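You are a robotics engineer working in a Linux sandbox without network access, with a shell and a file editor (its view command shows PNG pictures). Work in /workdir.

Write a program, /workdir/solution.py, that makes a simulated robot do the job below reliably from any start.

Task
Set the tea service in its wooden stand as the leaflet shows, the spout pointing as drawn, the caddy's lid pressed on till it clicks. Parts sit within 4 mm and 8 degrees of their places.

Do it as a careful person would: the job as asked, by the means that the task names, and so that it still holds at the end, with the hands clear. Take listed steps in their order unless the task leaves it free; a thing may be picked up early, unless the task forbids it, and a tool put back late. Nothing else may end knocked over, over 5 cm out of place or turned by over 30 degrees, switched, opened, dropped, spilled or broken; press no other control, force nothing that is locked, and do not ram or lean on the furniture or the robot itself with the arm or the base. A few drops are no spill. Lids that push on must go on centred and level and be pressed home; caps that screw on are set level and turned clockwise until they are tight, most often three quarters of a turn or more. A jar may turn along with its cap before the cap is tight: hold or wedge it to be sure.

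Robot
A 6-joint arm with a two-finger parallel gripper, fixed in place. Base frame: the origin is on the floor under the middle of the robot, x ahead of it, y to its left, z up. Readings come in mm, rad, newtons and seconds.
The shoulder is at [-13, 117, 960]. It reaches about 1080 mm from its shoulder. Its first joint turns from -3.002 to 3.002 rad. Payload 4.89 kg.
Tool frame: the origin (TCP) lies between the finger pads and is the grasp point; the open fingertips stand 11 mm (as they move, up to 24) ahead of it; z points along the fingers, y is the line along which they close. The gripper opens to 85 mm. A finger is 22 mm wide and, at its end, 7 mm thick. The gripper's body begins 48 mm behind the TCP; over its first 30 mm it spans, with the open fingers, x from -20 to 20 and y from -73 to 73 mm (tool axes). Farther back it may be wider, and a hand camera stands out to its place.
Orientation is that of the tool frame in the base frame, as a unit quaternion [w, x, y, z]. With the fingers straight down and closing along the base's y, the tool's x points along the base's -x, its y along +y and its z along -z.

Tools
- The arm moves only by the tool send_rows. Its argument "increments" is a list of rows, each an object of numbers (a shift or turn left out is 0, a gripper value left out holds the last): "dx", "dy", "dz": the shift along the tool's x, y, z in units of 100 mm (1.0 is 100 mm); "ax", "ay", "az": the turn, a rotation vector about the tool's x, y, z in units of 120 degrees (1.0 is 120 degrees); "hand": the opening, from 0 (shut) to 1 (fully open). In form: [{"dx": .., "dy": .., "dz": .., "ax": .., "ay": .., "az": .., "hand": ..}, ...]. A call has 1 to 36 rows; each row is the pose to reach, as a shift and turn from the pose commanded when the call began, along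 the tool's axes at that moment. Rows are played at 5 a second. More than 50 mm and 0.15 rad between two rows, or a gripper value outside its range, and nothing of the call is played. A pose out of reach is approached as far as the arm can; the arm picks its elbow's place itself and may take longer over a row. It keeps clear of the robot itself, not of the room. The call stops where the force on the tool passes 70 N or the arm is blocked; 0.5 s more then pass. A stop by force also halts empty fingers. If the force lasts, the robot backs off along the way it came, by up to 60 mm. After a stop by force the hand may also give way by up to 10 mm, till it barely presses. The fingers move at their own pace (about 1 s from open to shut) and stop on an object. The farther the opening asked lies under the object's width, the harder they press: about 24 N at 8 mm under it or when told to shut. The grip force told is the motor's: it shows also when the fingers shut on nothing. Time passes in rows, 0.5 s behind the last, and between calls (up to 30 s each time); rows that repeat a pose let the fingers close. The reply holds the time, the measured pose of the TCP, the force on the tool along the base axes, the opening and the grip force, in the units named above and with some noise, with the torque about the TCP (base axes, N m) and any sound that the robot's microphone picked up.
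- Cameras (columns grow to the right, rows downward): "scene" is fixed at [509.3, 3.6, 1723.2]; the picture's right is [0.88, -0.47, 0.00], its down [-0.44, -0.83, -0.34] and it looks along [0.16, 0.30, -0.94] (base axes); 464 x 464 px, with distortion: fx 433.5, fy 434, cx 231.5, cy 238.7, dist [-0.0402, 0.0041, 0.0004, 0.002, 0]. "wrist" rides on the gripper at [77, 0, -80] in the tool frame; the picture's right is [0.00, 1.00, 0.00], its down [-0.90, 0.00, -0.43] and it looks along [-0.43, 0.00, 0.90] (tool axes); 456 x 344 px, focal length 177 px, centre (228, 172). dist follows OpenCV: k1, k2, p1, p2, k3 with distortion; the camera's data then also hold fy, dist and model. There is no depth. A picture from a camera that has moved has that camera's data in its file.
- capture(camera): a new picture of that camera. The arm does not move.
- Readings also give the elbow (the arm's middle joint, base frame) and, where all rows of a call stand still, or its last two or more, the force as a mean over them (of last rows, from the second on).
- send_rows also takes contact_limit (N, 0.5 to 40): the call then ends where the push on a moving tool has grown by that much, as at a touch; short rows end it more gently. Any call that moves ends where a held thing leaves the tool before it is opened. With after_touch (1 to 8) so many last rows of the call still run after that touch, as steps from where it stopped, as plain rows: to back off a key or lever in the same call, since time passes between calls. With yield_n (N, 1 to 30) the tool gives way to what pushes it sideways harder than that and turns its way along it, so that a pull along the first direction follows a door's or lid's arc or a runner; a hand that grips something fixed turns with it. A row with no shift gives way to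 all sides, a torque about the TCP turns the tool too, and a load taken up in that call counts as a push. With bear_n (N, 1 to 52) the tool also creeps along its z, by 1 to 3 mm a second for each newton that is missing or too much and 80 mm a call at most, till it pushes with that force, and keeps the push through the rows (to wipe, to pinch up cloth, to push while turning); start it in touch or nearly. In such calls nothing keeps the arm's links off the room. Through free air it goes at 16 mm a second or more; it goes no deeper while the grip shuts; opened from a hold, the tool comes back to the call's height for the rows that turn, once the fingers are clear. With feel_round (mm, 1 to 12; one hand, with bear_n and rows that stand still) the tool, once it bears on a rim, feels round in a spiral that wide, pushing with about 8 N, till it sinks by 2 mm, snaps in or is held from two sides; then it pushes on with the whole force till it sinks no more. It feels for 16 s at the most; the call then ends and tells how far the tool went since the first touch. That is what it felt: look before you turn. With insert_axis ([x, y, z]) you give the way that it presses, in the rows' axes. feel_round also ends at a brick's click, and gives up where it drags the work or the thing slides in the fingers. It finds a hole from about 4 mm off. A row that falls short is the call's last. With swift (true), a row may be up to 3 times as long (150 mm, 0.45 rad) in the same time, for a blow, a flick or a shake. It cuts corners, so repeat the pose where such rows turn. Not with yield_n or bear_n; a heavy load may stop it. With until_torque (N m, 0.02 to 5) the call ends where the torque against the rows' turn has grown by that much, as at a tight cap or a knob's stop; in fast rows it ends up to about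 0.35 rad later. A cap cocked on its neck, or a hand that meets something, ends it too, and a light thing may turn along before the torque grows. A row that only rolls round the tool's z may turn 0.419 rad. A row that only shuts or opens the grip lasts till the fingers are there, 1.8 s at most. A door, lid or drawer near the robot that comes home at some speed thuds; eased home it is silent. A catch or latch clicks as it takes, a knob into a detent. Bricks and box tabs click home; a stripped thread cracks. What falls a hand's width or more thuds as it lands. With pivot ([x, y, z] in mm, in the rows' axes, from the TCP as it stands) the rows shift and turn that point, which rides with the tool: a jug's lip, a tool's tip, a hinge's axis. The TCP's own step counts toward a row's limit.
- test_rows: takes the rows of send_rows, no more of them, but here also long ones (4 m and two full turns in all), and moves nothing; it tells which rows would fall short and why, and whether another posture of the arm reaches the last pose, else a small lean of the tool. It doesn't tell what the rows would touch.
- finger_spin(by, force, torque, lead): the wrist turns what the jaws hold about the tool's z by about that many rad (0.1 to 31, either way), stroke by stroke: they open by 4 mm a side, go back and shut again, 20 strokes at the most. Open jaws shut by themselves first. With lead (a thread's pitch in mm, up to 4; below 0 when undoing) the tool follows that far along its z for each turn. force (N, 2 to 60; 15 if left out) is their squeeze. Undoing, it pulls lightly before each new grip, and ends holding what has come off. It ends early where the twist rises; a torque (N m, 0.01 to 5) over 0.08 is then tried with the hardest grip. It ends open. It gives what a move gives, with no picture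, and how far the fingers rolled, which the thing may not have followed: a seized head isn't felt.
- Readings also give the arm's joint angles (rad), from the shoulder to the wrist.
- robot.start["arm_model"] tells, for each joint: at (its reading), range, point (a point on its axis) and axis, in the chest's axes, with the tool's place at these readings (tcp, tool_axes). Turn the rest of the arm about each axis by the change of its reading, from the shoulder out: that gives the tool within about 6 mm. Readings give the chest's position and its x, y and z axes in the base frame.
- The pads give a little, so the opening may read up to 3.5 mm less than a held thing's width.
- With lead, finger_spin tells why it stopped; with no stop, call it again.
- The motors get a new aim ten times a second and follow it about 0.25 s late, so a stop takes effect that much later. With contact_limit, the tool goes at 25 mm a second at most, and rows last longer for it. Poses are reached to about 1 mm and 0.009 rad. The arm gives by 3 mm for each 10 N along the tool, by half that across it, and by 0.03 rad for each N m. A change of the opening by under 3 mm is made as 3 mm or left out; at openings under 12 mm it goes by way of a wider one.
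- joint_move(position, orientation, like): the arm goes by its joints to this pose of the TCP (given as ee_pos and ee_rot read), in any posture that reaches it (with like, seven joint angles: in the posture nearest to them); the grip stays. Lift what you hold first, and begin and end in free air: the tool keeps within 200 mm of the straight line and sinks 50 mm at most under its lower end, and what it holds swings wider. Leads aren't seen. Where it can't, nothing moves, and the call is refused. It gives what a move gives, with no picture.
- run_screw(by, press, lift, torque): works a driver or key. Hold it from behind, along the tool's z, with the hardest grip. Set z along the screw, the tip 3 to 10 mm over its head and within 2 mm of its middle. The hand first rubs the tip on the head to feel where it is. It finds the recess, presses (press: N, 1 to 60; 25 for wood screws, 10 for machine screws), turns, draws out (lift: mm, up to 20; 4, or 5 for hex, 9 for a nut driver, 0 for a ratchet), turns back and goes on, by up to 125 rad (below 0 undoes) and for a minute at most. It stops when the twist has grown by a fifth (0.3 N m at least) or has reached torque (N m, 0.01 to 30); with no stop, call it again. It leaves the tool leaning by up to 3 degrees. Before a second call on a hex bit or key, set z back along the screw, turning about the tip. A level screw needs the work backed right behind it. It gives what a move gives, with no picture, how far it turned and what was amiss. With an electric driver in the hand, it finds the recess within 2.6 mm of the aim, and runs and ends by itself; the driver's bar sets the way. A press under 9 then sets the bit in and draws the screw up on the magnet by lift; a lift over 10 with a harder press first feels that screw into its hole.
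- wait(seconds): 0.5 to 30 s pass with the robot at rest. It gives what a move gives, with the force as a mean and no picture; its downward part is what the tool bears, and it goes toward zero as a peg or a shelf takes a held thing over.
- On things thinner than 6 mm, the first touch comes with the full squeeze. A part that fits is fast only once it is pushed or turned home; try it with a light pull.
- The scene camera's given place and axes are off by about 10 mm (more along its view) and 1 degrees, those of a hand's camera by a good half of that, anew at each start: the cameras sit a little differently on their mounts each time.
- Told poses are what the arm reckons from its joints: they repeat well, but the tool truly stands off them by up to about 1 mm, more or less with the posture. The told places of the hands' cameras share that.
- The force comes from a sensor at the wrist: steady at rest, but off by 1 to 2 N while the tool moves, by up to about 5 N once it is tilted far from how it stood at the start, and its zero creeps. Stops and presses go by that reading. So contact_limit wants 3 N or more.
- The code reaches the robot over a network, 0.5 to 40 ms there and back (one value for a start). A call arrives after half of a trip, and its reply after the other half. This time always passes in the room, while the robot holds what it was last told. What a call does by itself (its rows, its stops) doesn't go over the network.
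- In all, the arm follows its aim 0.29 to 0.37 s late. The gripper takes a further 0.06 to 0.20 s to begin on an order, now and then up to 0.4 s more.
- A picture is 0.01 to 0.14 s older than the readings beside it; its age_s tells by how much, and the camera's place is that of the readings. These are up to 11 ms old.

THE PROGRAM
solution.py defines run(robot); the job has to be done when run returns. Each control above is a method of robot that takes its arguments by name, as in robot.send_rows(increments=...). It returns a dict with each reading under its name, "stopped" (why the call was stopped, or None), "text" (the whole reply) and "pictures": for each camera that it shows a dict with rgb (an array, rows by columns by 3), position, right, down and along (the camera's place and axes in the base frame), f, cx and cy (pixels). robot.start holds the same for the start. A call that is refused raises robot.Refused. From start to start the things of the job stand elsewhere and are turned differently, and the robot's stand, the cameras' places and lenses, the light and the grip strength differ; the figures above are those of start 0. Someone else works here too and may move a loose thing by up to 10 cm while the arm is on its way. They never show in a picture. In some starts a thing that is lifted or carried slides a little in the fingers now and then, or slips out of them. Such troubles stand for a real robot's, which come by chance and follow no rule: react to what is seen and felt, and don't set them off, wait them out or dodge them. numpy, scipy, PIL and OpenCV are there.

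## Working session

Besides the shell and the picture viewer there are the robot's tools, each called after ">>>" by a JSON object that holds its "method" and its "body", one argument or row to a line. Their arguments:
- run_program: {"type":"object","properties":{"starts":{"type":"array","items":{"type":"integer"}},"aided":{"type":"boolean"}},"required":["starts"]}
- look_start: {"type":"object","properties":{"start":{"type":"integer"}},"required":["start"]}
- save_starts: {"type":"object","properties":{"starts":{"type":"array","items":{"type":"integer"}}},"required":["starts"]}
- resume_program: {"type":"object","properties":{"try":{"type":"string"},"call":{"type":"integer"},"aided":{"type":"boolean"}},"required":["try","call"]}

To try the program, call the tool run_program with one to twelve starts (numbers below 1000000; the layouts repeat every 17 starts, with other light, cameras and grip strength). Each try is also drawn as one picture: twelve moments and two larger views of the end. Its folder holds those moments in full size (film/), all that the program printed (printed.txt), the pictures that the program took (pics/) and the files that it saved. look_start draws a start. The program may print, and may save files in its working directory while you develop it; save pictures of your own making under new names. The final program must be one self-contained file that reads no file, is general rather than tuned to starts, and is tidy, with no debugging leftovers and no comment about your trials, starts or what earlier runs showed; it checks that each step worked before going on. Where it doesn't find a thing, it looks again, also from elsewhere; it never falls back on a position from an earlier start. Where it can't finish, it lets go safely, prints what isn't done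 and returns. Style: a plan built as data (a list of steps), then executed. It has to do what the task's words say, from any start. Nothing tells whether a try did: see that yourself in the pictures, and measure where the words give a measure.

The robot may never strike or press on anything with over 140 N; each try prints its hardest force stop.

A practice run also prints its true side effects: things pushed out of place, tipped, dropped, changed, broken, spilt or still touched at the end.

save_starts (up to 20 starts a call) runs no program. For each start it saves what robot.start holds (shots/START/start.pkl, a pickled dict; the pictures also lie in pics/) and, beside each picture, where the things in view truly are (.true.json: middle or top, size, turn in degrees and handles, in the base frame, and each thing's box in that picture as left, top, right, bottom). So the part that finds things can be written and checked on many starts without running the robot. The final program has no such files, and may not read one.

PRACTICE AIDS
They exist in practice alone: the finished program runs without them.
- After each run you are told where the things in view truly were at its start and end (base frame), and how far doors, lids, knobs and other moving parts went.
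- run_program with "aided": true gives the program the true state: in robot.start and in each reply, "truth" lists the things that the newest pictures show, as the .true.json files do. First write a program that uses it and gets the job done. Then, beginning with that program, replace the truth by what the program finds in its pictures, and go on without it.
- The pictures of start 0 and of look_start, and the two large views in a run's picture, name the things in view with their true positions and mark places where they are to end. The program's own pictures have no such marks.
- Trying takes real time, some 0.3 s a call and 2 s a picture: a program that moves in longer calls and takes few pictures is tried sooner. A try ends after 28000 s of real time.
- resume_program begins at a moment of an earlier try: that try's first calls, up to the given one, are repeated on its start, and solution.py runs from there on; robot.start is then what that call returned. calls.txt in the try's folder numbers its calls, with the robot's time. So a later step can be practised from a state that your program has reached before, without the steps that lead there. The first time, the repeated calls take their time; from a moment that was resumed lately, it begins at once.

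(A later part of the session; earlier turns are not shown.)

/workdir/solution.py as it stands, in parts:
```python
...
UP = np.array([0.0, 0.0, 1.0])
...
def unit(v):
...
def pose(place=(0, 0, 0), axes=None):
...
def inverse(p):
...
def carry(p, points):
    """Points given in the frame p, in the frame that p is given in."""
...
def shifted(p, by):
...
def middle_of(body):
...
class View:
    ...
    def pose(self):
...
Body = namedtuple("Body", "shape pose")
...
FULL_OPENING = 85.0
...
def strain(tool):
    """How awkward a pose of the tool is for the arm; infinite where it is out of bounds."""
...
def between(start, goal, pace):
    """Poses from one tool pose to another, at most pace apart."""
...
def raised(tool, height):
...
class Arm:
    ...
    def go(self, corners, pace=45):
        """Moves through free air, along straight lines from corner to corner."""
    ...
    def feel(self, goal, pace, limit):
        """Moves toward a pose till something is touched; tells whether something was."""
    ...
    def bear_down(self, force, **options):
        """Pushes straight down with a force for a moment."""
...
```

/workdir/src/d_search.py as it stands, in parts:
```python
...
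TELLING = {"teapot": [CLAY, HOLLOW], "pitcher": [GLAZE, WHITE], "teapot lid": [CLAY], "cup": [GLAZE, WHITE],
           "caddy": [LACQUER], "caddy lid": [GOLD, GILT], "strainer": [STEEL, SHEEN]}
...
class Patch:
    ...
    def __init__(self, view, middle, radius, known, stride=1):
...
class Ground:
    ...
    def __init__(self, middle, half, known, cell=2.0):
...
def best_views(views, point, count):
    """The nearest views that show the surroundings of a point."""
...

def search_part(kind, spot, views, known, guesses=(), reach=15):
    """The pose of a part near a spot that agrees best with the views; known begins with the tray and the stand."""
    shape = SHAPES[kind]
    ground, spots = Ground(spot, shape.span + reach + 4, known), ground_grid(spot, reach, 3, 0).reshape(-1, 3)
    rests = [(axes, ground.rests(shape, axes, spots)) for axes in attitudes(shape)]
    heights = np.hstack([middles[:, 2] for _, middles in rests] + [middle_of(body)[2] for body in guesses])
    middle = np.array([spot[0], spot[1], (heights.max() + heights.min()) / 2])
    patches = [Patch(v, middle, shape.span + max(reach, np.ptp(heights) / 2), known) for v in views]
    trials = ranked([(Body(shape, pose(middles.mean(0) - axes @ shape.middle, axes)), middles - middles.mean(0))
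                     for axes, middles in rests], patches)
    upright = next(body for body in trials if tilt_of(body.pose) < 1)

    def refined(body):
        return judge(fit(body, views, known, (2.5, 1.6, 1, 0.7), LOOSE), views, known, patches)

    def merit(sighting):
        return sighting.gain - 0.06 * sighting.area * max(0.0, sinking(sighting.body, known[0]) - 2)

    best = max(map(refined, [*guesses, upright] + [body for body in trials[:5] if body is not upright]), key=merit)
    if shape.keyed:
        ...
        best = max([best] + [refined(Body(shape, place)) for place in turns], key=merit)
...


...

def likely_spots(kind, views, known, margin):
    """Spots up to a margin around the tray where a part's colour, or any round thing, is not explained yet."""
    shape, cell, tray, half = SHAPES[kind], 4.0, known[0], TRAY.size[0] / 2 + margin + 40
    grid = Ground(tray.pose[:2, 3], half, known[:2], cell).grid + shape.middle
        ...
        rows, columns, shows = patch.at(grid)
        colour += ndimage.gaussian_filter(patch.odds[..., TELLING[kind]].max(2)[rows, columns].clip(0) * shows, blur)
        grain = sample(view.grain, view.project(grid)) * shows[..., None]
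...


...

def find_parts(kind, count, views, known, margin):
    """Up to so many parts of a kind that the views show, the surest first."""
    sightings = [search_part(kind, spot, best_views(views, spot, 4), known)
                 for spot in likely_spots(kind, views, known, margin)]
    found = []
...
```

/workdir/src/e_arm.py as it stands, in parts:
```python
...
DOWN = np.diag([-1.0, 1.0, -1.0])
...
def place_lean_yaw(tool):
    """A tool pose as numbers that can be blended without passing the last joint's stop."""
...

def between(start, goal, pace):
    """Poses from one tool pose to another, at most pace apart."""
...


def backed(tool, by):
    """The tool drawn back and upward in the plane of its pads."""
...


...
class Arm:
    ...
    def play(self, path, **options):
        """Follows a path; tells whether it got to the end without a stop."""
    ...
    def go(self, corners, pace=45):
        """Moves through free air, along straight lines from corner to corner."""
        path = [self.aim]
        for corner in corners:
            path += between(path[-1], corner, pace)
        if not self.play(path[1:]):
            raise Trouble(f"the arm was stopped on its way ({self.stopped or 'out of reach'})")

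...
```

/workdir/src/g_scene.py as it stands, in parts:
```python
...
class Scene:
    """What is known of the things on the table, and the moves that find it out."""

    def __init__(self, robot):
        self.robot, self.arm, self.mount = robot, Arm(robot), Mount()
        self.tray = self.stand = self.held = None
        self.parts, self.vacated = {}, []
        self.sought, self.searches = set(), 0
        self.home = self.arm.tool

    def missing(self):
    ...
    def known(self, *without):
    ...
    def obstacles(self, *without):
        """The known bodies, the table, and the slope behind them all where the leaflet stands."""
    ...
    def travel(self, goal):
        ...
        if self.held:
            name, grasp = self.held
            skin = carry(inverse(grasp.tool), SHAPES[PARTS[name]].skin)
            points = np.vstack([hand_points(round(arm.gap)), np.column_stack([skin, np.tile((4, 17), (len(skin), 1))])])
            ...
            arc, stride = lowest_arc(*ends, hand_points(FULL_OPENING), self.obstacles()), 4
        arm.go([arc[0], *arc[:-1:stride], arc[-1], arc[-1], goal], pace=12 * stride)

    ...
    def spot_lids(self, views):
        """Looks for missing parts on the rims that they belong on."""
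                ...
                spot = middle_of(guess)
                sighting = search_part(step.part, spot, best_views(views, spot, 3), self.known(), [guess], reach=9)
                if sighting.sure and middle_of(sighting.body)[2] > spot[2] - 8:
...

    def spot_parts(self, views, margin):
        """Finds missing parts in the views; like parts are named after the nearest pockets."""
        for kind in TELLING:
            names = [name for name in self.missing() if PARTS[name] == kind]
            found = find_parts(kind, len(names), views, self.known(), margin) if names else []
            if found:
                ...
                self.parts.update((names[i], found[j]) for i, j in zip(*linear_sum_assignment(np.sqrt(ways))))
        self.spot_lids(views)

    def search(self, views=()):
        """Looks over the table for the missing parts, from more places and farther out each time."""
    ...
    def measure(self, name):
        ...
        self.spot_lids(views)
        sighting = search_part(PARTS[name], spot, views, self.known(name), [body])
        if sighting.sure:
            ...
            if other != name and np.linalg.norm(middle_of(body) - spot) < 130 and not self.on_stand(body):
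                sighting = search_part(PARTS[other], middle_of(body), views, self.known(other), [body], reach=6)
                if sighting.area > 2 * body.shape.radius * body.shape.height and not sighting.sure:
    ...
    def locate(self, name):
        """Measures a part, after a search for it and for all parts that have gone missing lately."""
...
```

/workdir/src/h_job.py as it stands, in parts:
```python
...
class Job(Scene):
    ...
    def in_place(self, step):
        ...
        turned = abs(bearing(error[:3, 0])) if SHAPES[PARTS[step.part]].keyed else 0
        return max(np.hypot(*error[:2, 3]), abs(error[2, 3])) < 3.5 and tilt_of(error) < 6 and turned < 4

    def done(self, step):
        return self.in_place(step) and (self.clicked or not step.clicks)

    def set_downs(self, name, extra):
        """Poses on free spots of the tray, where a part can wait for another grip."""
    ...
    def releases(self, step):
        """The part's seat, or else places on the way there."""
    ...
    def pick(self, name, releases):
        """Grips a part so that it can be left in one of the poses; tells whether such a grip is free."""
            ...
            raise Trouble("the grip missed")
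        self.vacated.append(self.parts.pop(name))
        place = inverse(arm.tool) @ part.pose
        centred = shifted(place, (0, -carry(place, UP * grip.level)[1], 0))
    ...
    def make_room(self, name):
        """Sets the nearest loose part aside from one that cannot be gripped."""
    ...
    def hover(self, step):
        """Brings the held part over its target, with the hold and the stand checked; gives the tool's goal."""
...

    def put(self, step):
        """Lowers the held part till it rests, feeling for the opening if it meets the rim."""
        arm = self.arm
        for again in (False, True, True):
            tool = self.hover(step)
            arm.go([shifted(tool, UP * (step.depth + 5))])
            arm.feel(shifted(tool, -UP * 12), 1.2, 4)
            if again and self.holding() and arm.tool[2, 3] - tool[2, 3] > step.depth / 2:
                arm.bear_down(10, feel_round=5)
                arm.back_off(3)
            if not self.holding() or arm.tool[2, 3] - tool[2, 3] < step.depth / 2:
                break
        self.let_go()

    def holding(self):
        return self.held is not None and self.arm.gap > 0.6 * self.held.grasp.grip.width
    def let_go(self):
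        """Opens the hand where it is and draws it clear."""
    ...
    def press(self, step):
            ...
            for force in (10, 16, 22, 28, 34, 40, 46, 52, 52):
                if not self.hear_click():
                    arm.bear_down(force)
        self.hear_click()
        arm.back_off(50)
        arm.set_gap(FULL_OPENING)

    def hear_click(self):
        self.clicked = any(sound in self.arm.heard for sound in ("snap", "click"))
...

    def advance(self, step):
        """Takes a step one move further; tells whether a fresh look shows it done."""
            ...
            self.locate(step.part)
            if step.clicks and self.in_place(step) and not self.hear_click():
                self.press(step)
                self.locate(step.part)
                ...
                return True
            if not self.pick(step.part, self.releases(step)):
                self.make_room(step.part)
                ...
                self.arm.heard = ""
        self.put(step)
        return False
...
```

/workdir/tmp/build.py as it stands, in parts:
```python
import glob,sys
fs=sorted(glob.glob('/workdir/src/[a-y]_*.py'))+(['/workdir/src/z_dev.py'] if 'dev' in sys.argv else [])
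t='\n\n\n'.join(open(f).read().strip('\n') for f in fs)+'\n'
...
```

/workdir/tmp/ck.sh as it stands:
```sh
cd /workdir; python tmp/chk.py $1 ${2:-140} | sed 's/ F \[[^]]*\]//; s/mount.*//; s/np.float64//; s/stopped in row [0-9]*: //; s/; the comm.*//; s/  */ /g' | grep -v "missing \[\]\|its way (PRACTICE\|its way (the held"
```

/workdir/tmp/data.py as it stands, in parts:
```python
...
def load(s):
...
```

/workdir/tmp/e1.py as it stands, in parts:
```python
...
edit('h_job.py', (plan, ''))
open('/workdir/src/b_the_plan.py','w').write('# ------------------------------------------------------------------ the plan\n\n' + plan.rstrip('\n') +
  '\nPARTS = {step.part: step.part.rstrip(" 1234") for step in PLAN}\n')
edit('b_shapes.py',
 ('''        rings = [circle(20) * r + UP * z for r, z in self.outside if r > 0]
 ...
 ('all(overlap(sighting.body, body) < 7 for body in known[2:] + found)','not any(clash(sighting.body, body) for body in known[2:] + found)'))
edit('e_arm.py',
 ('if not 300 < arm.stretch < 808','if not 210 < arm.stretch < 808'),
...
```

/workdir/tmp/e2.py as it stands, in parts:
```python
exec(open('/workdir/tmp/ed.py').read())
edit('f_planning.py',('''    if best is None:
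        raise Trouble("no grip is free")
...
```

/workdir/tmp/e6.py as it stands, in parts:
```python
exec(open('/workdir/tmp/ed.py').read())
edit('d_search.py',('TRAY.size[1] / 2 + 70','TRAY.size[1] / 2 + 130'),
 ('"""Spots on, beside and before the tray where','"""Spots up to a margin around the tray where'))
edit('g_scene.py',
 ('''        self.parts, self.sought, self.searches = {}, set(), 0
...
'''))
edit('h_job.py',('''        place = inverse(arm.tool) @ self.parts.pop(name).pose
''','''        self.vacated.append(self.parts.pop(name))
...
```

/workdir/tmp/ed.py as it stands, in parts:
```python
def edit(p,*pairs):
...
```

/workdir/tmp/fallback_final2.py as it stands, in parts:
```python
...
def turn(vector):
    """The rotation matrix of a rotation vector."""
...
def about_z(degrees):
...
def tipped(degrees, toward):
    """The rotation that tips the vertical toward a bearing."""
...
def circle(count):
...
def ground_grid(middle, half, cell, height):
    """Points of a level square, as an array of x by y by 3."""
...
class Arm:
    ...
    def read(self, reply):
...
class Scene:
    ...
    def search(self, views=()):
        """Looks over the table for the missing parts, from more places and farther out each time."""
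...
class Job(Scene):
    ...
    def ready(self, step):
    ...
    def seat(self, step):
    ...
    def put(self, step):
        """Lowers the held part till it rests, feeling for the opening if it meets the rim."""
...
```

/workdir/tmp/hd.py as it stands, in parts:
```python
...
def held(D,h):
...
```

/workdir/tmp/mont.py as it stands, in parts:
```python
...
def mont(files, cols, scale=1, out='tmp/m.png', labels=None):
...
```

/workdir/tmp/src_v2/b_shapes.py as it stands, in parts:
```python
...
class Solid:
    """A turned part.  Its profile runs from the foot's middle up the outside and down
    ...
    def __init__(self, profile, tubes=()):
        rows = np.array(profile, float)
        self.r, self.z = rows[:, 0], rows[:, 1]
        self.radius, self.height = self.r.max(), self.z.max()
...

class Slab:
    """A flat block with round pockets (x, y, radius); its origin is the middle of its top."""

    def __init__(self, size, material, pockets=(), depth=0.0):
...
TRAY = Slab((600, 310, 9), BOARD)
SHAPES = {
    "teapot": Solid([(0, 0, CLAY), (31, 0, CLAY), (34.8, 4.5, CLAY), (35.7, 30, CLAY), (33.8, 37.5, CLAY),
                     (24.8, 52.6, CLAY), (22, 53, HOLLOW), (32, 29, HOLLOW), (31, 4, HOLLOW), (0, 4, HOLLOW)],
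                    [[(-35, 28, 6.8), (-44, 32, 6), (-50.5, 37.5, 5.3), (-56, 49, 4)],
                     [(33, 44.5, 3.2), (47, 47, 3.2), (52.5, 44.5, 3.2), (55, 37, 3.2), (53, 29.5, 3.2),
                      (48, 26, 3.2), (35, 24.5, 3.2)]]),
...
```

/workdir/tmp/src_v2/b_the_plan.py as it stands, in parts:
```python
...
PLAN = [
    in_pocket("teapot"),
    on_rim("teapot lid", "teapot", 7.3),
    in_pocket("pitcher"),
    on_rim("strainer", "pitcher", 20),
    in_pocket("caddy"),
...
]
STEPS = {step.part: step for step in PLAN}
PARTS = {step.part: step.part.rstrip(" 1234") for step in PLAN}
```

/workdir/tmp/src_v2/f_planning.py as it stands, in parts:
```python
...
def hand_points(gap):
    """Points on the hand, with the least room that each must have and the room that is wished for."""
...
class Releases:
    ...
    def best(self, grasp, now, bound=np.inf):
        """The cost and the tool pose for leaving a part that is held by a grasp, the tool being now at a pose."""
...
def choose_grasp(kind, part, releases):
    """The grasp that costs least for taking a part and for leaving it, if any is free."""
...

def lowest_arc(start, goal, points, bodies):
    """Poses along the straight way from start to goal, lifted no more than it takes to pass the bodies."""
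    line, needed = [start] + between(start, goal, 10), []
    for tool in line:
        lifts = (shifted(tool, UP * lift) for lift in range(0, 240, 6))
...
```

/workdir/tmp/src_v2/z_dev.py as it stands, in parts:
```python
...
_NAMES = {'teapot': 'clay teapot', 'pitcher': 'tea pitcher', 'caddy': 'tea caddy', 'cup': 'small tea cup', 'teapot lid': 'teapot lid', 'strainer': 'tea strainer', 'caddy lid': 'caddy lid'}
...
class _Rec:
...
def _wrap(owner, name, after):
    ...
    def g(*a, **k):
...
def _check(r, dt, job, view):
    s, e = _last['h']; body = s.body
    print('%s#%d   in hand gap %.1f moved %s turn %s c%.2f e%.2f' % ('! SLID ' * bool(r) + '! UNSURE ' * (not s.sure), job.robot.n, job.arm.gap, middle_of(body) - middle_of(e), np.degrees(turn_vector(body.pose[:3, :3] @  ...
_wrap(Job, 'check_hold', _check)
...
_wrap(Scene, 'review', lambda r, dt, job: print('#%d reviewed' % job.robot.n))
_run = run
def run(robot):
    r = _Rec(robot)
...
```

>>> {"method": "resume_program", "body": {
  "try": "021_start205",
  "call": 132
}}

```text
start 205: the program ran to its end; ended at 319 s after 4 calls; force stops 0; side effects: tea stopper is still touched; picture: runs/022_start205/film.png
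truly, at the start (base frame, mm): wooden tea stand middle [800.0, 248.0, 760.0], turned -90.0 degrees; clay teapot middle [864.0, 542.0, 771.0], turned -90.0 degrees; tea pitcher middle [783.0, 48.0, 775.0], turned -6.0 degrees; tea caddy middle [850.0, 65.0, 775.0], turned -90.0 degrees; small tea cup middle [729.0, 514.0, 763.0], turned -135.0 degrees; small tea cup middle [602.0, 500.0, 763.0], turned -74.0 degrees; small tea cup middle [655.0, 425.0, 763.0], turned -90.0 degrees; small tea cup middle [678.0, 54.0, 763.0], turned -147.0 degrees; teapot lid middle [635.0, 232.0, 758.0], turned 101.0 degrees; tea strainer middle [651.0, 338.0, 758.0], turned 149.0 degrees; caddy lid middle [668.0, 153.0, 753.0], turned -84.0 degrees
truly, at the end (base frame, mm): wooden tea stand middle [800.0, 248.0, 760.0], turned -90.0 degrees; clay teapot middle [834.0, 314.0, 787.0], turned -90.0 degrees; tea pitcher middle [836.0, 212.0, 791.0], turned 5.0 degrees; tea caddy middle [837.0, 146.0, 794.0], turned -122.0 degrees; small tea cup middle [729.0, 514.0, 763.0], turned -135.0 degrees; small tea cup middle [602.0, 500.0, 763.0], turned -74.0 degrees; small tea cup middle [655.0, 425.0, 763.0], turned -90.0 degrees; small tea cup middle [678.0, 54.0, 763.0], turned -147.0 degrees; teapot lid middle [833.0, 315.0, 820.0], turned 108.0 degrees; tea strainer middle [835.0, 212.0, 817.0], turned 139.0 degrees; caddy lid middle [838.0, 147.0, 827.0], turned -57.0 degrees; tea things board middle [750.0, 280.0, 739.0], turned -90.0 degrees; tea service leaflet middle [1063.0, 336.0, 868.0], turned -88.0 degrees
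[836.5, 144.7, 849.5] [-0.3, -0.4, 1.0] stopped in row 10: the force on the tool changed by as much as was asked; the commanded pose now lies on the row's line, as far along as the tool got
{'bear_n': 10, 'feel_round': 5} [838.2, 146.2, 849.1] [-0.5, -0.1, 1.4] 45.2 stopped in row 7: it sank and bears again, or is held from two sides; the commanded pose is now the measured one snap | ['the tool went since the first touch: [1.7, 1.5, -0.3]', 'stopped in row 7: it sank and bears again, or is held from two sides; the commanded pose is now the measured one']
{} [838.2, 146.3, 849.1] [-0.3, 0.0, 0.3] 45.2 None None | []
{} [838.3, 146.3, 851.8] [0.1, 0.2, -1.1] 45.2 None None | []
{} [838.3, 146.3, 851.5] [0.0, -0.2, -1.0] 45.2 None None | []
```

```bash
cd /workdir && cp tmp/fallback_final2.py solution.py
python - <<'E'
import glob,re
for d in sorted(glob.glob('/workdir/runs/01[5-9]*')):
    L=open(d+'/printed.txt').read().splitlines(); h=None
    for l in L:
        m=re.search(r'in hand gap 7\d.\d moved \[(.*?)\] turn \[(.*?)\] c(\S+) e(\S+)',l)
        if m: h=m
        s=re.search(r'measure teapot True.*SEAT.* yaw (-?\d+)',l)
        if s and h: print('%s:%s>%s'%(d[-3:],h.group(2).split()[-1],s.group(1)),end='  '); h=None
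print()
import numpy as np
M=[]
for d in sorted(glob.glob('/workdir/runs/019*')):
    for m in re.finditer(r'in hand gap (4[56].\d) moved \[(.*?)\] turn',open(d+'/printed.txt').read()): M.append([float(x) for x in m.group(2).split()])
print(np.std(M,0),np.abs(M).max(0))
E
```

```text
120:0.7>-3  121:0.2>1  122:-1.>0  128:0.6>-0  133:-0.2>3  135:-1.4>-3  141:-0.1>0  143:0.5>0  149:-0.4>0  150:0.6>0  153:0.4>-0  154:-0.1>0  155:0.1>0  156:-0.9>0  157:-1.2>1  158:0.5>-0  159:0.4>-0  160:0.>0  161:0.3>1  
[0.3891164  0.05919964 0.52884355] [0.9 0.2 1.8]
```

```bash
cd /workdir && rm -rf tmp/src_v3 && cp -r src tmp/src_v3 && python - <<'E'
exec(open('tmp/ed.py').read())
edit('b_shapes.py',
("""        rows = np.array(profile, float)
        self.r, self.z""","""        self.profile, self.tubes = profile, tubes
        rows = np.array(profile, float)
        self.r, self.z"""),
('''

class Slab:''','''
    def under(self, lid, depth):
        """The shape of the part with a lid on, which goes in so deep."""
        flange = np.flatnonzero(lid.z[:lid.z.argmax()] <= depth)[-1]
        above = [(r, z + self.height - depth, material) for r, z, material in lid.profile[flange:]]
        return Solid(self.profile[:self.z.argmax() + 1] + above, self.tubes)


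class Slab:'''))
edit('b_the_plan.py',
("""for step in PLAN}
PARTS = {step.part: step.part.rstrip(" 1234") for step in PLAN}""","""for step in PLAN}
PARTS = {step.part: step.part.rstrip(" 1234") for step in PLAN}
LIDS = {step.base: step for step in PLAN if step.base in PARTS}
COVERED = {base: SHAPES[base].under(SHAPES[step.part], step.depth) for base, step in LIDS.items()}"""))
edit('d_search.py',
("""def search_part(kind, spot, views, known, guesses=(), reach=15):""","""def search_part(shape, spot, views, known, guesses=(), reach=15):"""),
("""    shape = SHAPES[kind]
    ground, spots""","""    ground, spots"""),
("def likely_spots(kind, views, known, margin):","def likely_spots(shape, telling, views, known, margin):"),
("shape, cell, tray, half = SHAPES[kind], 4.0,","cell, tray, half = 4.0,"),
("patch.odds[..., TELLING[kind]]","patch.odds[..., telling]"),
("def find_parts(kind, count, views, known, margin):","def find_parts(shape, telling, count, views, known, margin):"),
("parts of a kind that the views show","parts of a shape that the views show"),
("search_part(kind, spot, best_views","search_part(shape, spot, best_views"),
("in likely_spots(kind, views","in likely_spots(shape, telling, views"))
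edit('f_planning.py',
(part('f_planning.py','def lowest_arc','    for tool in line:'),'''def detour(start, goal, width, tray, parts):
    """A low line of poses from start to goal that bends aside, to pass beside the parts
    rather than over them and to keep away from the tray's rim."""
    side = unit(np.cross(UP, goal[:3, 3] - start[:3, 3]))
    bends = [shifted(tool, side * by) for tool in between(start, goal, 25) for by in range(-120, 121, 20)]
    bends = [goal] + [tool for tool in bends if strain(tool) < np.inf]
    spots, cost = np.array([tool[:3, 3] for tool in bends]), 0
    for end in (start[:3, 3], goal[:3, 3]):
        leg = np.linspace(end, spots, 20)
        risk = 1 + 3 * (np.abs(carry(inverse(tray.pose), leg)[..., :2]) > TRAY.size[:2] / 2 - 60).any(2)
        for part in parts:
            risk += 5 * (np.linalg.norm((leg - middle_of(part))[..., :2], axis=2) < part.shape.radius + width)
        cost += np.linalg.norm((spots - end)[:, :2], axis=1) * risk.mean(0)
    bend, low = bends[cost.argmin()], min(start[2, 3], goal[2, 3])
    inner = (between(start, bend, 10) + between(bend, goal, 10))[:-1]
    return [start] + [shifted(tool, UP * (low - tool[2, 3])) for tool in inner] + [goal]


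def lowest_arc(line, points, bodies):
    """The poses of a line, lifted no more than it takes to pass the bodies."""
    needed = []
'''))
edit('g_scene.py',
(part('g_scene.py','            name, grasp = self.held\n','        arm.go([arc[0]'),'''            shape = SHAPES[PARTS[self.held.name]]
            skin = np.column_stack([carry(inverse(self.held.grasp.tool), shape.skin), [(4, 17)] * len(shape.skin)])
            line = detour(arm.aim, goal, shape.radius + 22, self.tray, self.parts.values())
            points, stride = np.vstack([hand_points(round(arm.gap)), skin]), 2
        else:
            start = raised(arm.aim, self.floor)
            line = [start] + between(start, raised(goal, self.floor), 10)
            points, stride = hand_points(FULL_OPENING), 4
        arc = lowest_arc(line, points, self.obstacles())
'''),
("sighting = search_part(step.part, spot, best_views(views, spot, 3), self.known(), [guess], reach=9)","sighting = search_part(guess.shape, spot, best_views(views, spot, 3), self.known(), [guess], reach=9)"),
("""        for kind in TELLING:
""","""        for kind, telling in TELLING.items():
"""),
("found = find_parts(kind, len(names), views,","found = find_parts(SHAPES[kind], telling, len(names), views,"),
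("""        self.spot_lids(views)

    def search(""","""        self.spot_covered(views, margin)
        self.spot_lids(views)

    def search("""),
("""    def spot_parts(self""",'''    def spot_covered(self, views, margin):
        """Looks for missing parts with their lids on."""
        for step in filter(None, map(LIDS.get, self.missing())):
            telling = TELLING[step.base] + TELLING[step.part]
            for body in find_parts(COVERED[step.base], telling, 1, views, self.known(step.part), margin):
                self.parts[step.base] = Body(SHAPES[step.base], body.pose)
                self.parts[step.part] = Body(SHAPES[step.part], body.pose @ pose(step.seat))

    def spot_parts(self'''),
("search_part(PARTS[name], spot, views,","search_part(body.shape, spot, views,"),
("search_part(PARTS[other], middle_of(body)","search_part(body.shape, middle_of(body)"))
edit('h_job.py',
("and turned < 4","and turned < 5"),
("""    def set_downs(self""",'''    def latched(self, step):
        """Whether a lid has clicked, and so is one with its base."""
        return step.clicks and any(sound in self.arm.heard for sound in ("snap", "click"))

    def covered(self, name):
        """Whether a part has its lid on."""
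        step = LIDS.get(name)
        if step is None or step.part not in self.parts:
            return False
        return np.linalg.norm(carry(self.parts[name].pose, step.seat) - self.parts[step.part].pose[:3, 3]) < 12

    def set_downs(self'''),
("""    def __init__(self, robot):
        super().__init__(robot)
        self.clicked = False

""",""),
("(self.clicked or not step.clicks)","(self.latched(step) or not step.clicks)"),
("""        self.vacated.append(self.parts.pop(name))
""","""        if self.covered(name):
            del self.parts[LIDS[name].part]
        self.vacated.append(self.parts.pop(name))
"""),
(part('h_job.py','    def put(self','    def holding'),'''    def put(self, step):
        """Lowers the held part till it rests; if it meets the rim, looks again and then feels for the opening."""
        arm = self.arm
        for _ in range(2):
            tool = self.hover(step)
            arm.go([shifted(tool, UP * (step.depth + 5))])
            arm.feel(shifted(tool, -UP * 12), 1.2, 4)
            if arm.tool[2, 3] - tool[2, 3] < step.depth / 2 or self.latched(step) or not self.holding():
                break
        else:
            arm.bear_down(10, feel_round=5)
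        self.let_go()

'''),
("""                if not self.hear_click():
                    arm.bear_down(force)
        self.hear_click()
""","""                if not self.latched(step):
                    arm.bear_down(force)
"""),
(part('h_job.py','    def hear_click','    def advance'),''),
("and not self.hear_click():\n                self.press","and not self.latched(step):\n                self.press"),
(part('h_job.py','            if not self.pick(step.part, self.releases(step)):','        self.put(step)'),'''            if self.latched(step):
                self.locate(step.base)
                return False
            lid_first = self.covered(step.part) and not self.latched(LIDS[step.part])
            if lid_first or not self.pick(step.part, self.releases(step)):
                self.make_room(step.part)
                return False
'''))
E
grep -n "clicked\|hear_click\|lowest_arc\|search_part(" src/*.py; awk 'length>120 {print FILENAME": "FNR": "length}' src/[a-y]*.py; python tmp/build.py dev && OMP_NUM_THREADS=1 python -c "
import solution as s
for k,v in s.COVERED.items(): print(k,v.height,v.radius,[(r,round(z,1)) for r,z,m in v.profile])"
grep -ho "'heard': '[^']*'" runs/0*/printed.txt | sort | uniq -c
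```

```text
src/d_search.py:208:def search_part(shape, spot, views, known, guesses=(), reach=15):
src/d_search.py:290:    sightings = [search_part(shape, spot, best_views(views, spot, 4), known)
src/f_planning.py:153:def lowest_arc(line, points, bodies):
src/g_scene.py:68:        arc = lowest_arc(line, points, self.obstacles())
src/g_scene.py:113:                sighting = search_part(guess.shape, spot, best_views(views, spot, 3), self.known(), [guess], reach=9)
src/g_scene.py:156:        sighting = search_part(body.shape, spot, views, self.known(name), [body])
src/g_scene.py:165:                sighting = search_part(body.shape, middle_of(body), views, self.known(other), [body], reach=6)
src/h_job.py:25:        """Whether a lid has clicked, and so is one with its base."""
teapot 74.7 35.7 [(0, 0), (31, 0), (34.8, 4.5), (35.7, 30), (33.8, 37.5), (24.8, 52.6), (22, 53), (26.6, np.float64(53.0)), (26.7, np.float64(56.5)), (9, np.float64(62.1)), (4.5, np.float64(62.2)), (4.5, np.float64(65.7)), (8, np.float64(66.2)), (7.7, np.float64(73.7)), (0, np.float64(74.7))]
pitcher 71.7 29.0 [(0, 0), (23, 0), (25.9, 3.5), (27.3, 62.2), (28.7, np.float64(62.2)), (29, np.float64(71.5)), (26, np.float64(71.7)), (19.5, np.float64(62.2)), (13.2, np.float64(44.7)), (0, np.float64(44.7))]
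caddy 74.2 23.0 [(0, 0), (22.6, 0), (22.8, 62), (23, np.float64(62.0)), (23, np.float64(74.0)), (0, np.float64(74.2))]
     44 'heard': 'snap'
      1 'heard': 'thud'
```

```bash
cd /workdir && python - <<'E'
exec(open('tmp/ed.py').read())
edit('h_job.py',
("""            if self.latched(step):
                self.locate(step.base)""","""            if self.latched(step) and self.covered(step.base):
                self.locate(step.base)"""),
("""                self.make_room(step.part)
                return False
""","""                self.make_room(step.part)
                return False
            if step.clicks:
                self.arm.heard = ""
"""))
edit('z_dev.py',
("job.held[0], job","job.held.name, job"),
("_run = run\n","""def _det(line, dt, start, goal, *a):
    _last['line'] = line
_wrap(_G, 'detour', _det)
def _arc(arc, dt, line, *a):
    if line is _last.get('line') and len(arc) > 8:
        P = np.array([t[:3, 3] for t in arc]); side = unit(np.cross(UP, P[-1] - P[0])); off = (P - P[0]) @ side
        print('   carry from', P[0, :2].round(), 'bend %.0f at %d/%d' % (off[np.abs(off).argmax()], np.abs(off).argmax(), len(arc)), 'lift', *(P[::2, 2] - P[0, 2]).round().astype(int), 'cpu %.1f' % dt)
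_wrap(_G, 'lowest_arc', _arc)
_run = run
"""))
E
python tmp/build.py dev; sed -n '/def advance/,/def recover/p' src/h_job.py
```

```text
    def advance(self, step):
        """Takes a step one move further; tells whether a fresh look shows it done."""
        if self.held and self.held.name != step.part:
            self.put_aside()
        if not self.held:
            self.locate(step.part)
            if step.clicks and self.in_place(step) and not self.latched(step):
                self.press(step)
                self.locate(step.part)
            if self.done(step):
                return True
            if self.latched(step) and self.covered(step.base):
                self.locate(step.base)
                return False
            lid_first = self.covered(step.part) and not self.latched(LIDS[step.part])
            if lid_first or not self.pick(step.part, self.releases(step)):
                self.make_room(step.part)
                return False
            if step.clicks:
                self.arm.heard = ""
        self.put(step)
        return False

    def recover(self):
```

>>> {"method": "run_program", "body": {
  "starts": [218,213,205],
  "aided": true
}}

```text
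start 218: the program ran to its end; ended at 1902 s after 839 calls; force stops 0; side effects: none; picture: runs/023_start218/film.png
truly, at the start (base frame, mm): wooden tea stand middle [705.0, 330.0, 760.0], turned -90.0 degrees; clay teapot middle [796.0, 642.0, 768.0], turned -36.0 degrees; tea pitcher middle [481.0, 135.0, 772.0], turned 50.0 degrees; tea caddy middle [733.0, 74.0, 775.0], turned -89.0 degrees; small tea cup middle [458.0, 594.0, 756.0], turned 111.0 degrees; small tea cup middle [574.0, 568.0, 763.0], turned -173.0 degrees; small tea cup middle [521.0, 488.0, 763.0], turned -160.0 degrees; small tea cup middle [584.0, 82.0, 763.0], turned 46.0 degrees; teapot lid middle [483.0, 272.0, 755.0], turned -70.0 degrees; tea strainer middle [570.0, 380.0, 758.0], turned 108.0 degrees; caddy lid middle [575.0, 163.0, 753.0], turned 26.0 degrees; tea things board middle [650.0, 330.0, 739.0], turned -90.0 degrees
truly, at the end (base frame, mm): wooden tea stand middle [705.0, 330.0, 760.0], turned -90.0 degrees; clay teapot middle [739.0, 396.0, 787.0], turned -90.0 degrees; tea pitcher middle [742.0, 294.0, 791.0], turned 64.0 degrees; tea caddy middle [742.0, 227.0, 791.0], turned -53.0 degrees; small tea cup middle [226.0, 565.0, 19.0], turned -32.0 degrees; small tea cup middle [655.0, 431.0, 779.0], turned 170.0 degrees; small tea cup middle [655.0, 364.0, 779.0], turned -147.0 degrees; small tea cup middle [655.0, 228.0, 779.0], turned 47.0 degrees; teapot lid middle [738.0, 395.0, 820.0], turned -69.0 degrees; tea strainer middle [743.0, 294.0, 817.0], turned 112.0 degrees; caddy lid middle [742.0, 227.0, 824.0], turned 54.0 degrees; tea things board middle [650.0, 330.0, 739.0], turned -90.0 degrees

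start 213: the program ran to its end; ended at 595 s after 261 calls; force stops 0; side effects: none; picture: runs/023_start213/film.png
truly, at the start (base frame, mm): wooden tea stand middle [799.0, 212.0, 760.0], turned 87.0 degrees; clay teapot middle [780.0, 459.0, 771.0], turned -90.0 degrees; tea pitcher middle [621.0, 64.0, 775.0], turned -168.0 degrees; tea caddy middle [779.0, -14.0, 775.0], turned 88.0 degrees; small tea cup middle [854.0, 525.0, 763.0], turned -171.0 degrees; small tea cup middle [509.0, 471.0, 756.0], turned -92.0 degrees; small tea cup middle [618.0, 348.0, 763.0], turned -90.0 degrees; small tea cup middle [629.0, -34.0, 763.0], turned -50.0 degrees; teapot lid middle [551.0, 156.0, 758.0], turned 122.0 degrees; tea strainer middle [600.0, 280.0, 758.0], turned -90.0 degrees; caddy lid middle [666.0, 157.0, 753.0], turned 83.0 degrees; tea things board middle [700.0, 230.0, 739.0], turned -90.0 degrees
truly, at the end (base frame, mm): wooden tea stand middle [799.0, 212.0, 760.0], turned 87.0 degrees; clay teapot middle [763.0, 147.0, 787.0], turned 87.0 degrees; tea pitcher middle [765.0, 250.0, 791.0], turned -147.0 degrees; tea caddy middle [770.0, 316.0, 791.0], turned 125.0 degrees; small tea cup middle [854.0, 311.0, 779.0], turned 176.0 degrees; small tea cup middle [848.0, 175.0, 779.0], turned -178.0 degrees; small tea cup middle [851.0, 243.0, 779.0], turned -96.0 degrees; small tea cup middle [844.0, 107.0, 779.0], turned -38.0 degrees; teapot lid middle [764.0, 146.0, 820.0], turned 119.0 degrees; tea strainer middle [765.0, 250.0, 817.0], turned -103.0 degrees; caddy lid middle [770.0, 316.0, 824.0], turned 105.0 degrees; tea things board middle [700.0, 230.0, 739.0], turned -90.0 degrees

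start 205: the program ran to its end; ended at 521 s after 229 calls; force stops 0; side effects: none; picture: runs/023_start205/film.png
truly, at the start (base frame, mm): wooden tea stand middle [800.0, 248.0, 760.0], turned -90.0 degrees; clay teapot middle [864.0, 542.0, 771.0], turned -90.0 degrees; tea pitcher middle [783.0, 48.0, 775.0], turned -6.0 degrees; tea caddy middle [850.0, 65.0, 775.0], turned -90.0 degrees; small tea cup middle [729.0, 514.0, 763.0], turned -135.0 degrees; small tea cup middle [602.0, 500.0, 763.0], turned -74.0 degrees; small tea cup middle [655.0, 425.0, 763.0], turned -90.0 degrees; small tea cup middle [678.0, 54.0, 763.0], turned -147.0 degrees; teapot lid middle [635.0, 232.0, 758.0], turned 101.0 degrees; tea strainer middle [651.0, 338.0, 758.0], turned 149.0 degrees; caddy lid middle [668.0, 153.0, 753.0], turned -84.0 degrees
truly, at the end (base frame, mm): wooden tea stand middle [800.0, 248.0, 760.0], turned -90.0 degrees; clay teapot middle [834.0, 314.0, 787.0], turned -90.0 degrees; tea pitcher middle [837.0, 213.0, 791.0], turned 7.0 degrees; tea caddy middle [836.0, 145.0, 791.0], turned -128.0 degrees; small tea cup middle [750.0, 351.0, 779.0], turned -144.0 degrees; small tea cup middle [750.0, 214.0, 779.0], turned -74.0 degrees; small tea cup middle [750.0, 282.0, 779.0], turned -89.0 degrees; small tea cup middle [751.0, 147.0, 779.0], turned -122.0 degrees; teapot lid middle [834.0, 315.0, 820.0], turned 97.0 degrees; tea strainer middle [837.0, 213.0, 817.0], turned 150.0 degrees; caddy lid middle [836.0, 145.0, 824.0], turned -56.0 degrees
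```

```bash
cd /workdir && bash tmp/ck.sh 023 | cut -c1-170 | awk '!s[$0]++' | grep -v "search cpu" | head -24; grep -h "carry" runs/023_start218/printed.txt | cut -c1-130; grep -B8 -m1 "left the tool" runs/023_start218/printed.txt | cut -c1-190
```

```text
== 023_start205 ('OK', (1.4)) calls 229 pics 75 robot time 521.3 cpu 159 snap@ {'bear_n': 16}
== 023_start213 ('OK', (2.3)) calls 261 pics 85 robot time 594.5 cpu 169 snap@ {'bear_n': 22}
 ! #126 {} at [676.3, 215.8, 816.9] gap 13.6 the held thing left the tool
== 023_start218 ("BAD ['small tea cup [-68. 0. 0.] tilt 0 yaw 0']", (68.0)) calls 839 pics 363 robot time 1901.8 cpu 629 snap@ {'bear_n': 28}
 ! #211 {} at [440.0, 580.5, 794.7] gap 21.6 the held thing left the tool
 cup 3: it is not to be seen
 Not done: cup 3
   carry from [789. 646.] bend -40 at 14/29 lift 0 6 6 6 0 0 12 30 30 30 30 30 30 31 31 cpu 0.3
   carry from [474. 273.] bend -40 at 11/34 lift 0 0 0 0 0 24 24 30 30 30 30 30 48 66 66 66 66 cpu 0.6
   carry from [473. 135.] bend 60 at 12/36 lift 0 6 6 6 6 6 6 12 30 30 36 36 36 36 30 30 30 32 cpu 0.4
   carry from [570. 380.] bend -20 at 6/24 lift 0 12 18 18 18 18 24 48 66 66 66 68 cpu 0.4
   carry from [733.  74.] bend -0 at 10/18 lift 0 0 0 6 30 30 30 30 33 cpu 0.2
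   carry from [576. 162.] bend -20 at 12/23 lift 0 6 6 6 6 6 30 54 54 54 57 57 cpu 0.4
   carry from [574. 568.] bend 0 at 14/19 lift 0 0 6 30 30 30 30 30 33 33 cpu 0.2
   carry from [521. 488.] bend -40 at 20/26 lift 0 0 0 0 6 30 30 30 30 30 30 30 34 cpu 0.3
   carry from [433. 592.] bend -40 at 38/43 lift 0 6 6 6 6 6 12 12 12 18 18 18 18 30 48 48 54 54 54 48 49 49 cpu 0.5
   carry from [584.  82.] bend 0 at 6/19 lift 0 0 0 18 30 30 30 30 33 33 cpu 0.2
#193   in hand gap 45.7 moved [ 0.1  0.  -0.8] turn [-0.  -0.2 -0. ] c0.87 e0.78 err [-0.4  0.3  0.1] truetilt 0
   stand moved 0.7 [0.6 0.2 0. ] e0.76 -> 0.82
#195   let go off seat [-0.5 -0.1 -0.1] gap 45.7
   stand moved 0.6 [0.5 0.2 0. ] e0.79 -> 0.81
#201 t456 measure cup 2 True at [654.4 364.2 780.6] tilt 2 c0.92 e0.80 err [-0.6  0.2  1.6] truetilt 0 SEAT [-0.  -0.5  1.2] yaw 0
#205 t464 measure cup 3 True at [457.  594.  757.1] tilt 88 c0.78 e0.78 err [-1.  -0.   1.1] truetilt 86 
   grasp lv 36 w 45 pitch 48 pick lean 40 roll -133 str 513 crowd 1.7 | put lean 48 roll -15 cost 3.0 cpu 2.4
   carry from [433. 592.] bend -40 at 38/43 lift 0 6 6 6 6 6 12 12 12 18 18 18 18 30 48 48 54 54 54 48 49 49 cpu 0.5
!     #211 {} at [440.0, 580.5, 794.7] F [0.2, -0.8, -1.2] gap 21.6 stopped in row 5: the held thing left the tool; the commanded pose is now the measured one {'heard': 'thud'}
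```

```bash
cd /workdir && python - <<'E'
exec(open('tmp/ed.py').read())
edit('e_arm.py',
(part('e_arm.py','def between(','def backed('),'''def blend(start, goal, shares):
    """The poses at these shares of the way from one tool pose to another."""
    a, b = place_lean_yaw(start), place_lean_yaw(goal)
    return [pose(p[:3], turn(p[3:6]) @ turn(UP * p[6]) @ DOWN) for p in a + np.outer(shares, b - a)]


def between(start, goal, pace):
    """Poses from one tool pose to another, at most pace apart."""
    change = place_lean_yaw(goal) - place_lean_yaw(start)
    turning = np.linalg.norm(change[3:6]) + abs(change[6])
    count = int(max(np.linalg.norm(change[:3]) / pace, turning / 0.145)) + 1
    return blend(start, goal, np.arange(1, count + 1) / count)


def through(corners, pace):
    """Poses along straight lines from corner to corner."""
    return [tool for a, b in zip(corners, corners[1:]) for tool in between(a, b, pace)]


'''),
("""        path = [self.aim]
        for corner in corners:
            path += between(path[-1], corner, pace)
        if not self.play(path[1:]):
""","""        if not self.play(through([self.aim, *corners], pace)):
"""))
edit('f_planning.py',
(part('f_planning.py','def detour(','def lowest_arc'),'''def brink(tray, points):
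    """How far points lie in the strip along the table's edge, which is on the tray's near side."""
    return np.maximum(70 - TRAY.size[1] / 2 - carry(inverse(tray.pose), points)[..., 1], 0)


def safest_bend(start, goal, width, tray, parts):
    """The spot to go by, so that a carried part is least over other parts and near the table's edge."""
    grid = ground_grid((0, 0), TRAY.size[0] / 2, 15, 0).reshape(-1, 3)
    bends = np.vstack([goal, carry(tray.pose, grid[np.abs(grid[:, 1]) < TRAY.size[1] / 2])])
    bends[:, 2], cost = goal[2], 0
    for end in (start, goal):
        leg = np.linspace(end, bends, 20)
        risk = 1 + brink(tray, leg) / 12
        for part in parts:
            risk += 4 * (np.linalg.norm((leg - middle_of(part))[..., :2], axis=2) < part.shape.radius + width)
        cost += np.linalg.norm((bends - end)[:, :2], axis=1) * risk.mean(0)
    return bends[cost.argmin()]


def low_way(start, goal, width, tray, parts):
    """A low line of poses for carrying a part; it is turned once it is away from the table's edge."""
    a, b = start[:3, 3], goal[:3, 3]
    bend = safest_bend(a, b, width, tray, parts)
    spots = np.vstack([np.linspace(p, q, int(np.linalg.norm((q - p)[:2]) / 10) + 2)[1:]
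                       for p, q in ((a, bend), (bend, b))])
    spots[:, 2] = min(a[2], b[2])
    shares = np.cumsum(np.where(brink(tray, spots) > 0, 0.1, 1))
    corners = [pose(spot, tool[:3, :3]) for spot, tool in zip(spots, blend(start, goal, shares / shares[-1]))]
    if max(map(strain, corners)) == np.inf:
        return [start] + between(start, goal, 10)
    return [start, corners[0]] + through(corners[:-1], 11) + [goal]


'''))
edit('g_scene.py',
("line = detour(","line = low_way("),
("            line = [start] + between(start, raised(goal, self.floor), 10)\n","            arm.go([start, start])\n            line = [start] + between(start, raised(goal, self.floor), 10)\n") if 0 else ("        arm.go([arc[0], *arc[:-1:stride], arc[-1], arc[-1], goal], pace=12 * stride)",
"        pause = [] if self.held else arc[:1]\n        arm.go([*pause, *arc[:-1:stride], arc[-1], arc[-1], goal], pace=48)"))
edit('z_dev.py',("_wrap(_G, 'detour', _det)","_wrap(_G, 'low_way', _det)"),
("*(P[::2, 2] - P[0, 2]).round()","*(P[::2, 2] - line[0][2, 3]).round()"),
("'cpu %.1f' % dt)\n_wrap(_G, 'lowest_arc'","'STRAIGHT' * (abs(line[2][2, 3] - line[3][2, 3]) > .01))\n_wrap(_G, 'lowest_arc'"))
E
sed -n '/def travel/,/def park/p' src/g_scene.py; python tmp/build.py dev; cat > tmp/ways.py <<'E'
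import sys,json,glob,time,numpy as np,cv2
sys.path.insert(0,'/workdir'); import solution as s
from mont import mont
N={v:k for k,v in s._NAMES.items()}; ims=[]
for st in map(int,sys.argv[1:]):
    T={}
    for f in glob.glob('/workdir/shots/%d/pics/*.true.json'%st):
        j=json.load(open(f)); j=j if isinstance(j,list) else [v for v in j.values() if isinstance(v,list)][0]
        for t in j: T[(t['name'],tuple(t['centre']))]=t
    T=list(T.values()); g=lambda n:[t for t in T if n in t['name']][0]
    sc=s.Scene.__new__(s.Job); sc.held=None; sc.vacated=[]
    sc.stand=s.Body(s.STAND,s.pose(np.array(g('stand')['centre'])+[0,0,16],s.about_z(g('stand')['yaw'])))
    b=g('board'); sc.tray=s.Body(s.TRAY,s.pose([*b['centre'][:2],744],s.about_z(b['yaw']))); sc.parts={}; k=0
    for t in T:
        if t['name'] in N:
            kind=N[t['name']]; sh=s.SHAPES[kind]; k+=kind=='cup'; ax=s.about_z(t['yaw']) if t.get('tilt',0)<45 else s.tipped(87,t['yaw'])
            sc.parts[kind+(' %d'%k)*(kind=='cup')]=s.Body(sh,s.pose(np.array(t['centre'])-ax@sh.middle,ax))
    im=np.full((330,460,3),255,np.uint8); px=lambda p:tuple(np.int32((s.carry(s.inverse(sc.tray.pose),p)[:2]*[1,-1]+[345,215])/1.5))
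    for B in (sc.tray,sc.stand): cv2.polylines(im,[np.array([px(s.carry(B.pose,B.shape.size/2*[a,c,0])) for a,c in((1,1),(1,-1),(-1,-1),(-1,1))])],True,(150,150,150))
    for B in sc.parts.values(): cv2.circle(im,px(s.middle_of(B)),int(B.shape.radius/1.5),(0,0,0))
    out=[]
    for i,step in enumerate(s.PLAN):
        if step.part not in sc.parts or not sc.ready(step): continue
        R=sc.releases(step); part=sc.parts[step.part]; gr=s.choose_grasp(s.PARTS[step.part],part,R)
        if gr is None: continue
        a=part.pose@gr.tool; u=R.best(gr,a)[1]; del sc.parts[step.part]
        line=s.low_way(a,s.shifted(u,s.UP*(step.depth+14)),part.shape.radius+22,sc.tray,sc.parts.values())
        straight=abs(line[2][2,3]-line[3][2,3])>.01; out.append('%d%s'%(len(line),'S'*int(straight)))
        cv2.polylines(im,[np.array([px(t[:3,3]) for t in line])],False,(0,0,255) if straight else (255,0,0))
        sc.parts[step.part]=s.Body(part.shape,sc.seat(step))
    print(st,*out); ims.append(im)
mont(ims,3,out='/workdir/tmp/m.png',labels=sys.argv[1:])
E
OMP_NUM_THREADS=1 python tmp/ways.py 14 9 5 4 16 2 | grep -v grasp
```

```text
    def travel(self, goal):
        """Takes the hand up, across and down; what it holds goes no higher than it must."""
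        arm = self.arm
        if self.held:
            shape = SHAPES[PARTS[self.held.name]]
            skin = np.column_stack([carry(inverse(self.held.grasp.tool), shape.skin), [(4, 17)] * len(shape.skin)])
            line = low_way(arm.aim, goal, shape.radius + 22, self.tray, self.parts.values())
            points, stride = np.vstack([hand_points(round(arm.gap)), skin]), 2
        else:
            start = raised(arm.aim, self.floor)
            line = [start] + between(start, raised(goal, self.floor), 10)
            points, stride = hand_points(FULL_OPENING), 4
        arc = lowest_arc(line, points, self.obstacles())
        pause = [] if self.held else arc[:1]
        arm.go([*pause, *arc[:-1:stride], arc[-1], arc[-1], goal], pace=48)

    def park(self):
14 27 32 35 21 18 20 43 29 28 19
9 34 31 29 20 39 29 44 32 41 79
5 21 25 36 20 15 25 31 33 40 12Traceback (most recent call last):
  File "/workdir/tmp/ways.py", line 13, in <module>
    b=g('board'); sc.tray=s.Body(s.TRAY,s.pose([*b['centre'][:2],744],s.about_z(b['yaw']))); sc.parts={}; k=0
  File "/workdir/tmp/ways.py", line 10, in <lambda>
    T=list(T.values()); g=lambda n:[t for t in T if n in t['name']][0]
                                   ~~~~~~~~~~~~~~~~~~~~~~~~~~~~~~~~^^^
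IndexError: list index out of range
```

View /workdir/tmp/m.png

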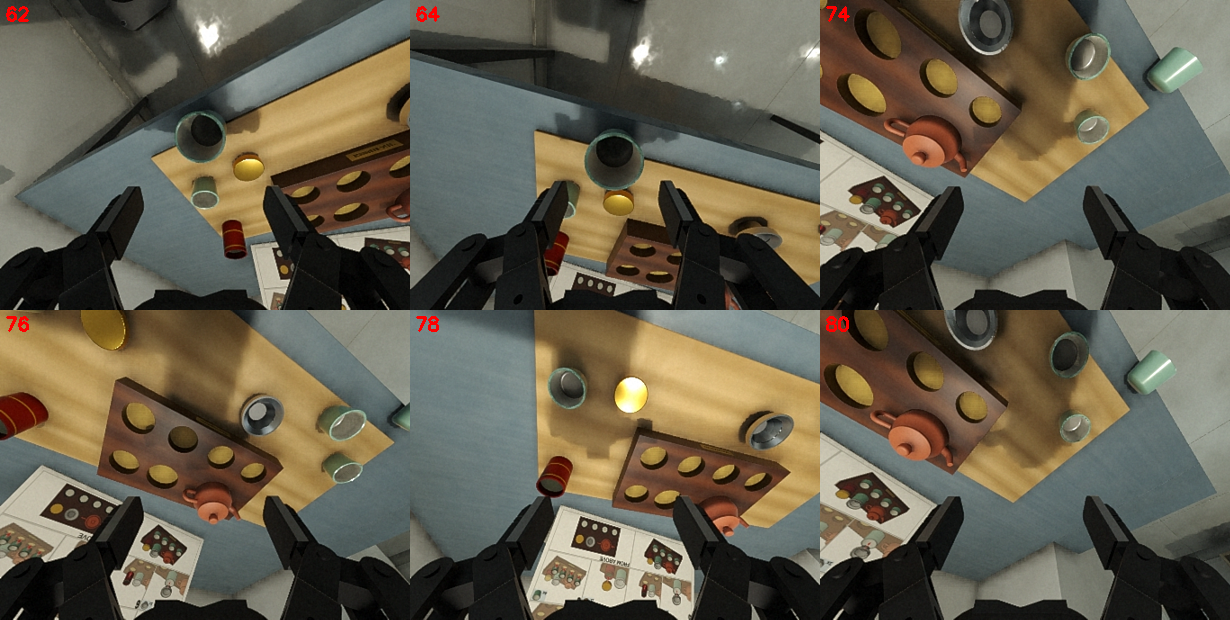

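```bash
cd /workdir && sed -i "s/^    sc=s.Scene.__new__/    if not any('board' in t['name'] for t in T) or len(ims)==6: continue\n    sc=s.Scene.__new__/" tmp/ways.py && OMP_NUM_THREADS=1 python tmp/ways.py 14 9 5 16 2 12 33 19 21 13 4 | grep -v grasp
```

```text
14 27 32 35 21 18 20 43 29 28 19
9 34 31 29 20 39 29 44 32 41 79
5 21 25 36 20 15 25 31 33 40 12
2 22 26 21 29 13 27 16 36 29 19
12 24 24 26 24 17 26 14 39 30 24
19 22 26 21 29 13 27 16 36 29 19
```

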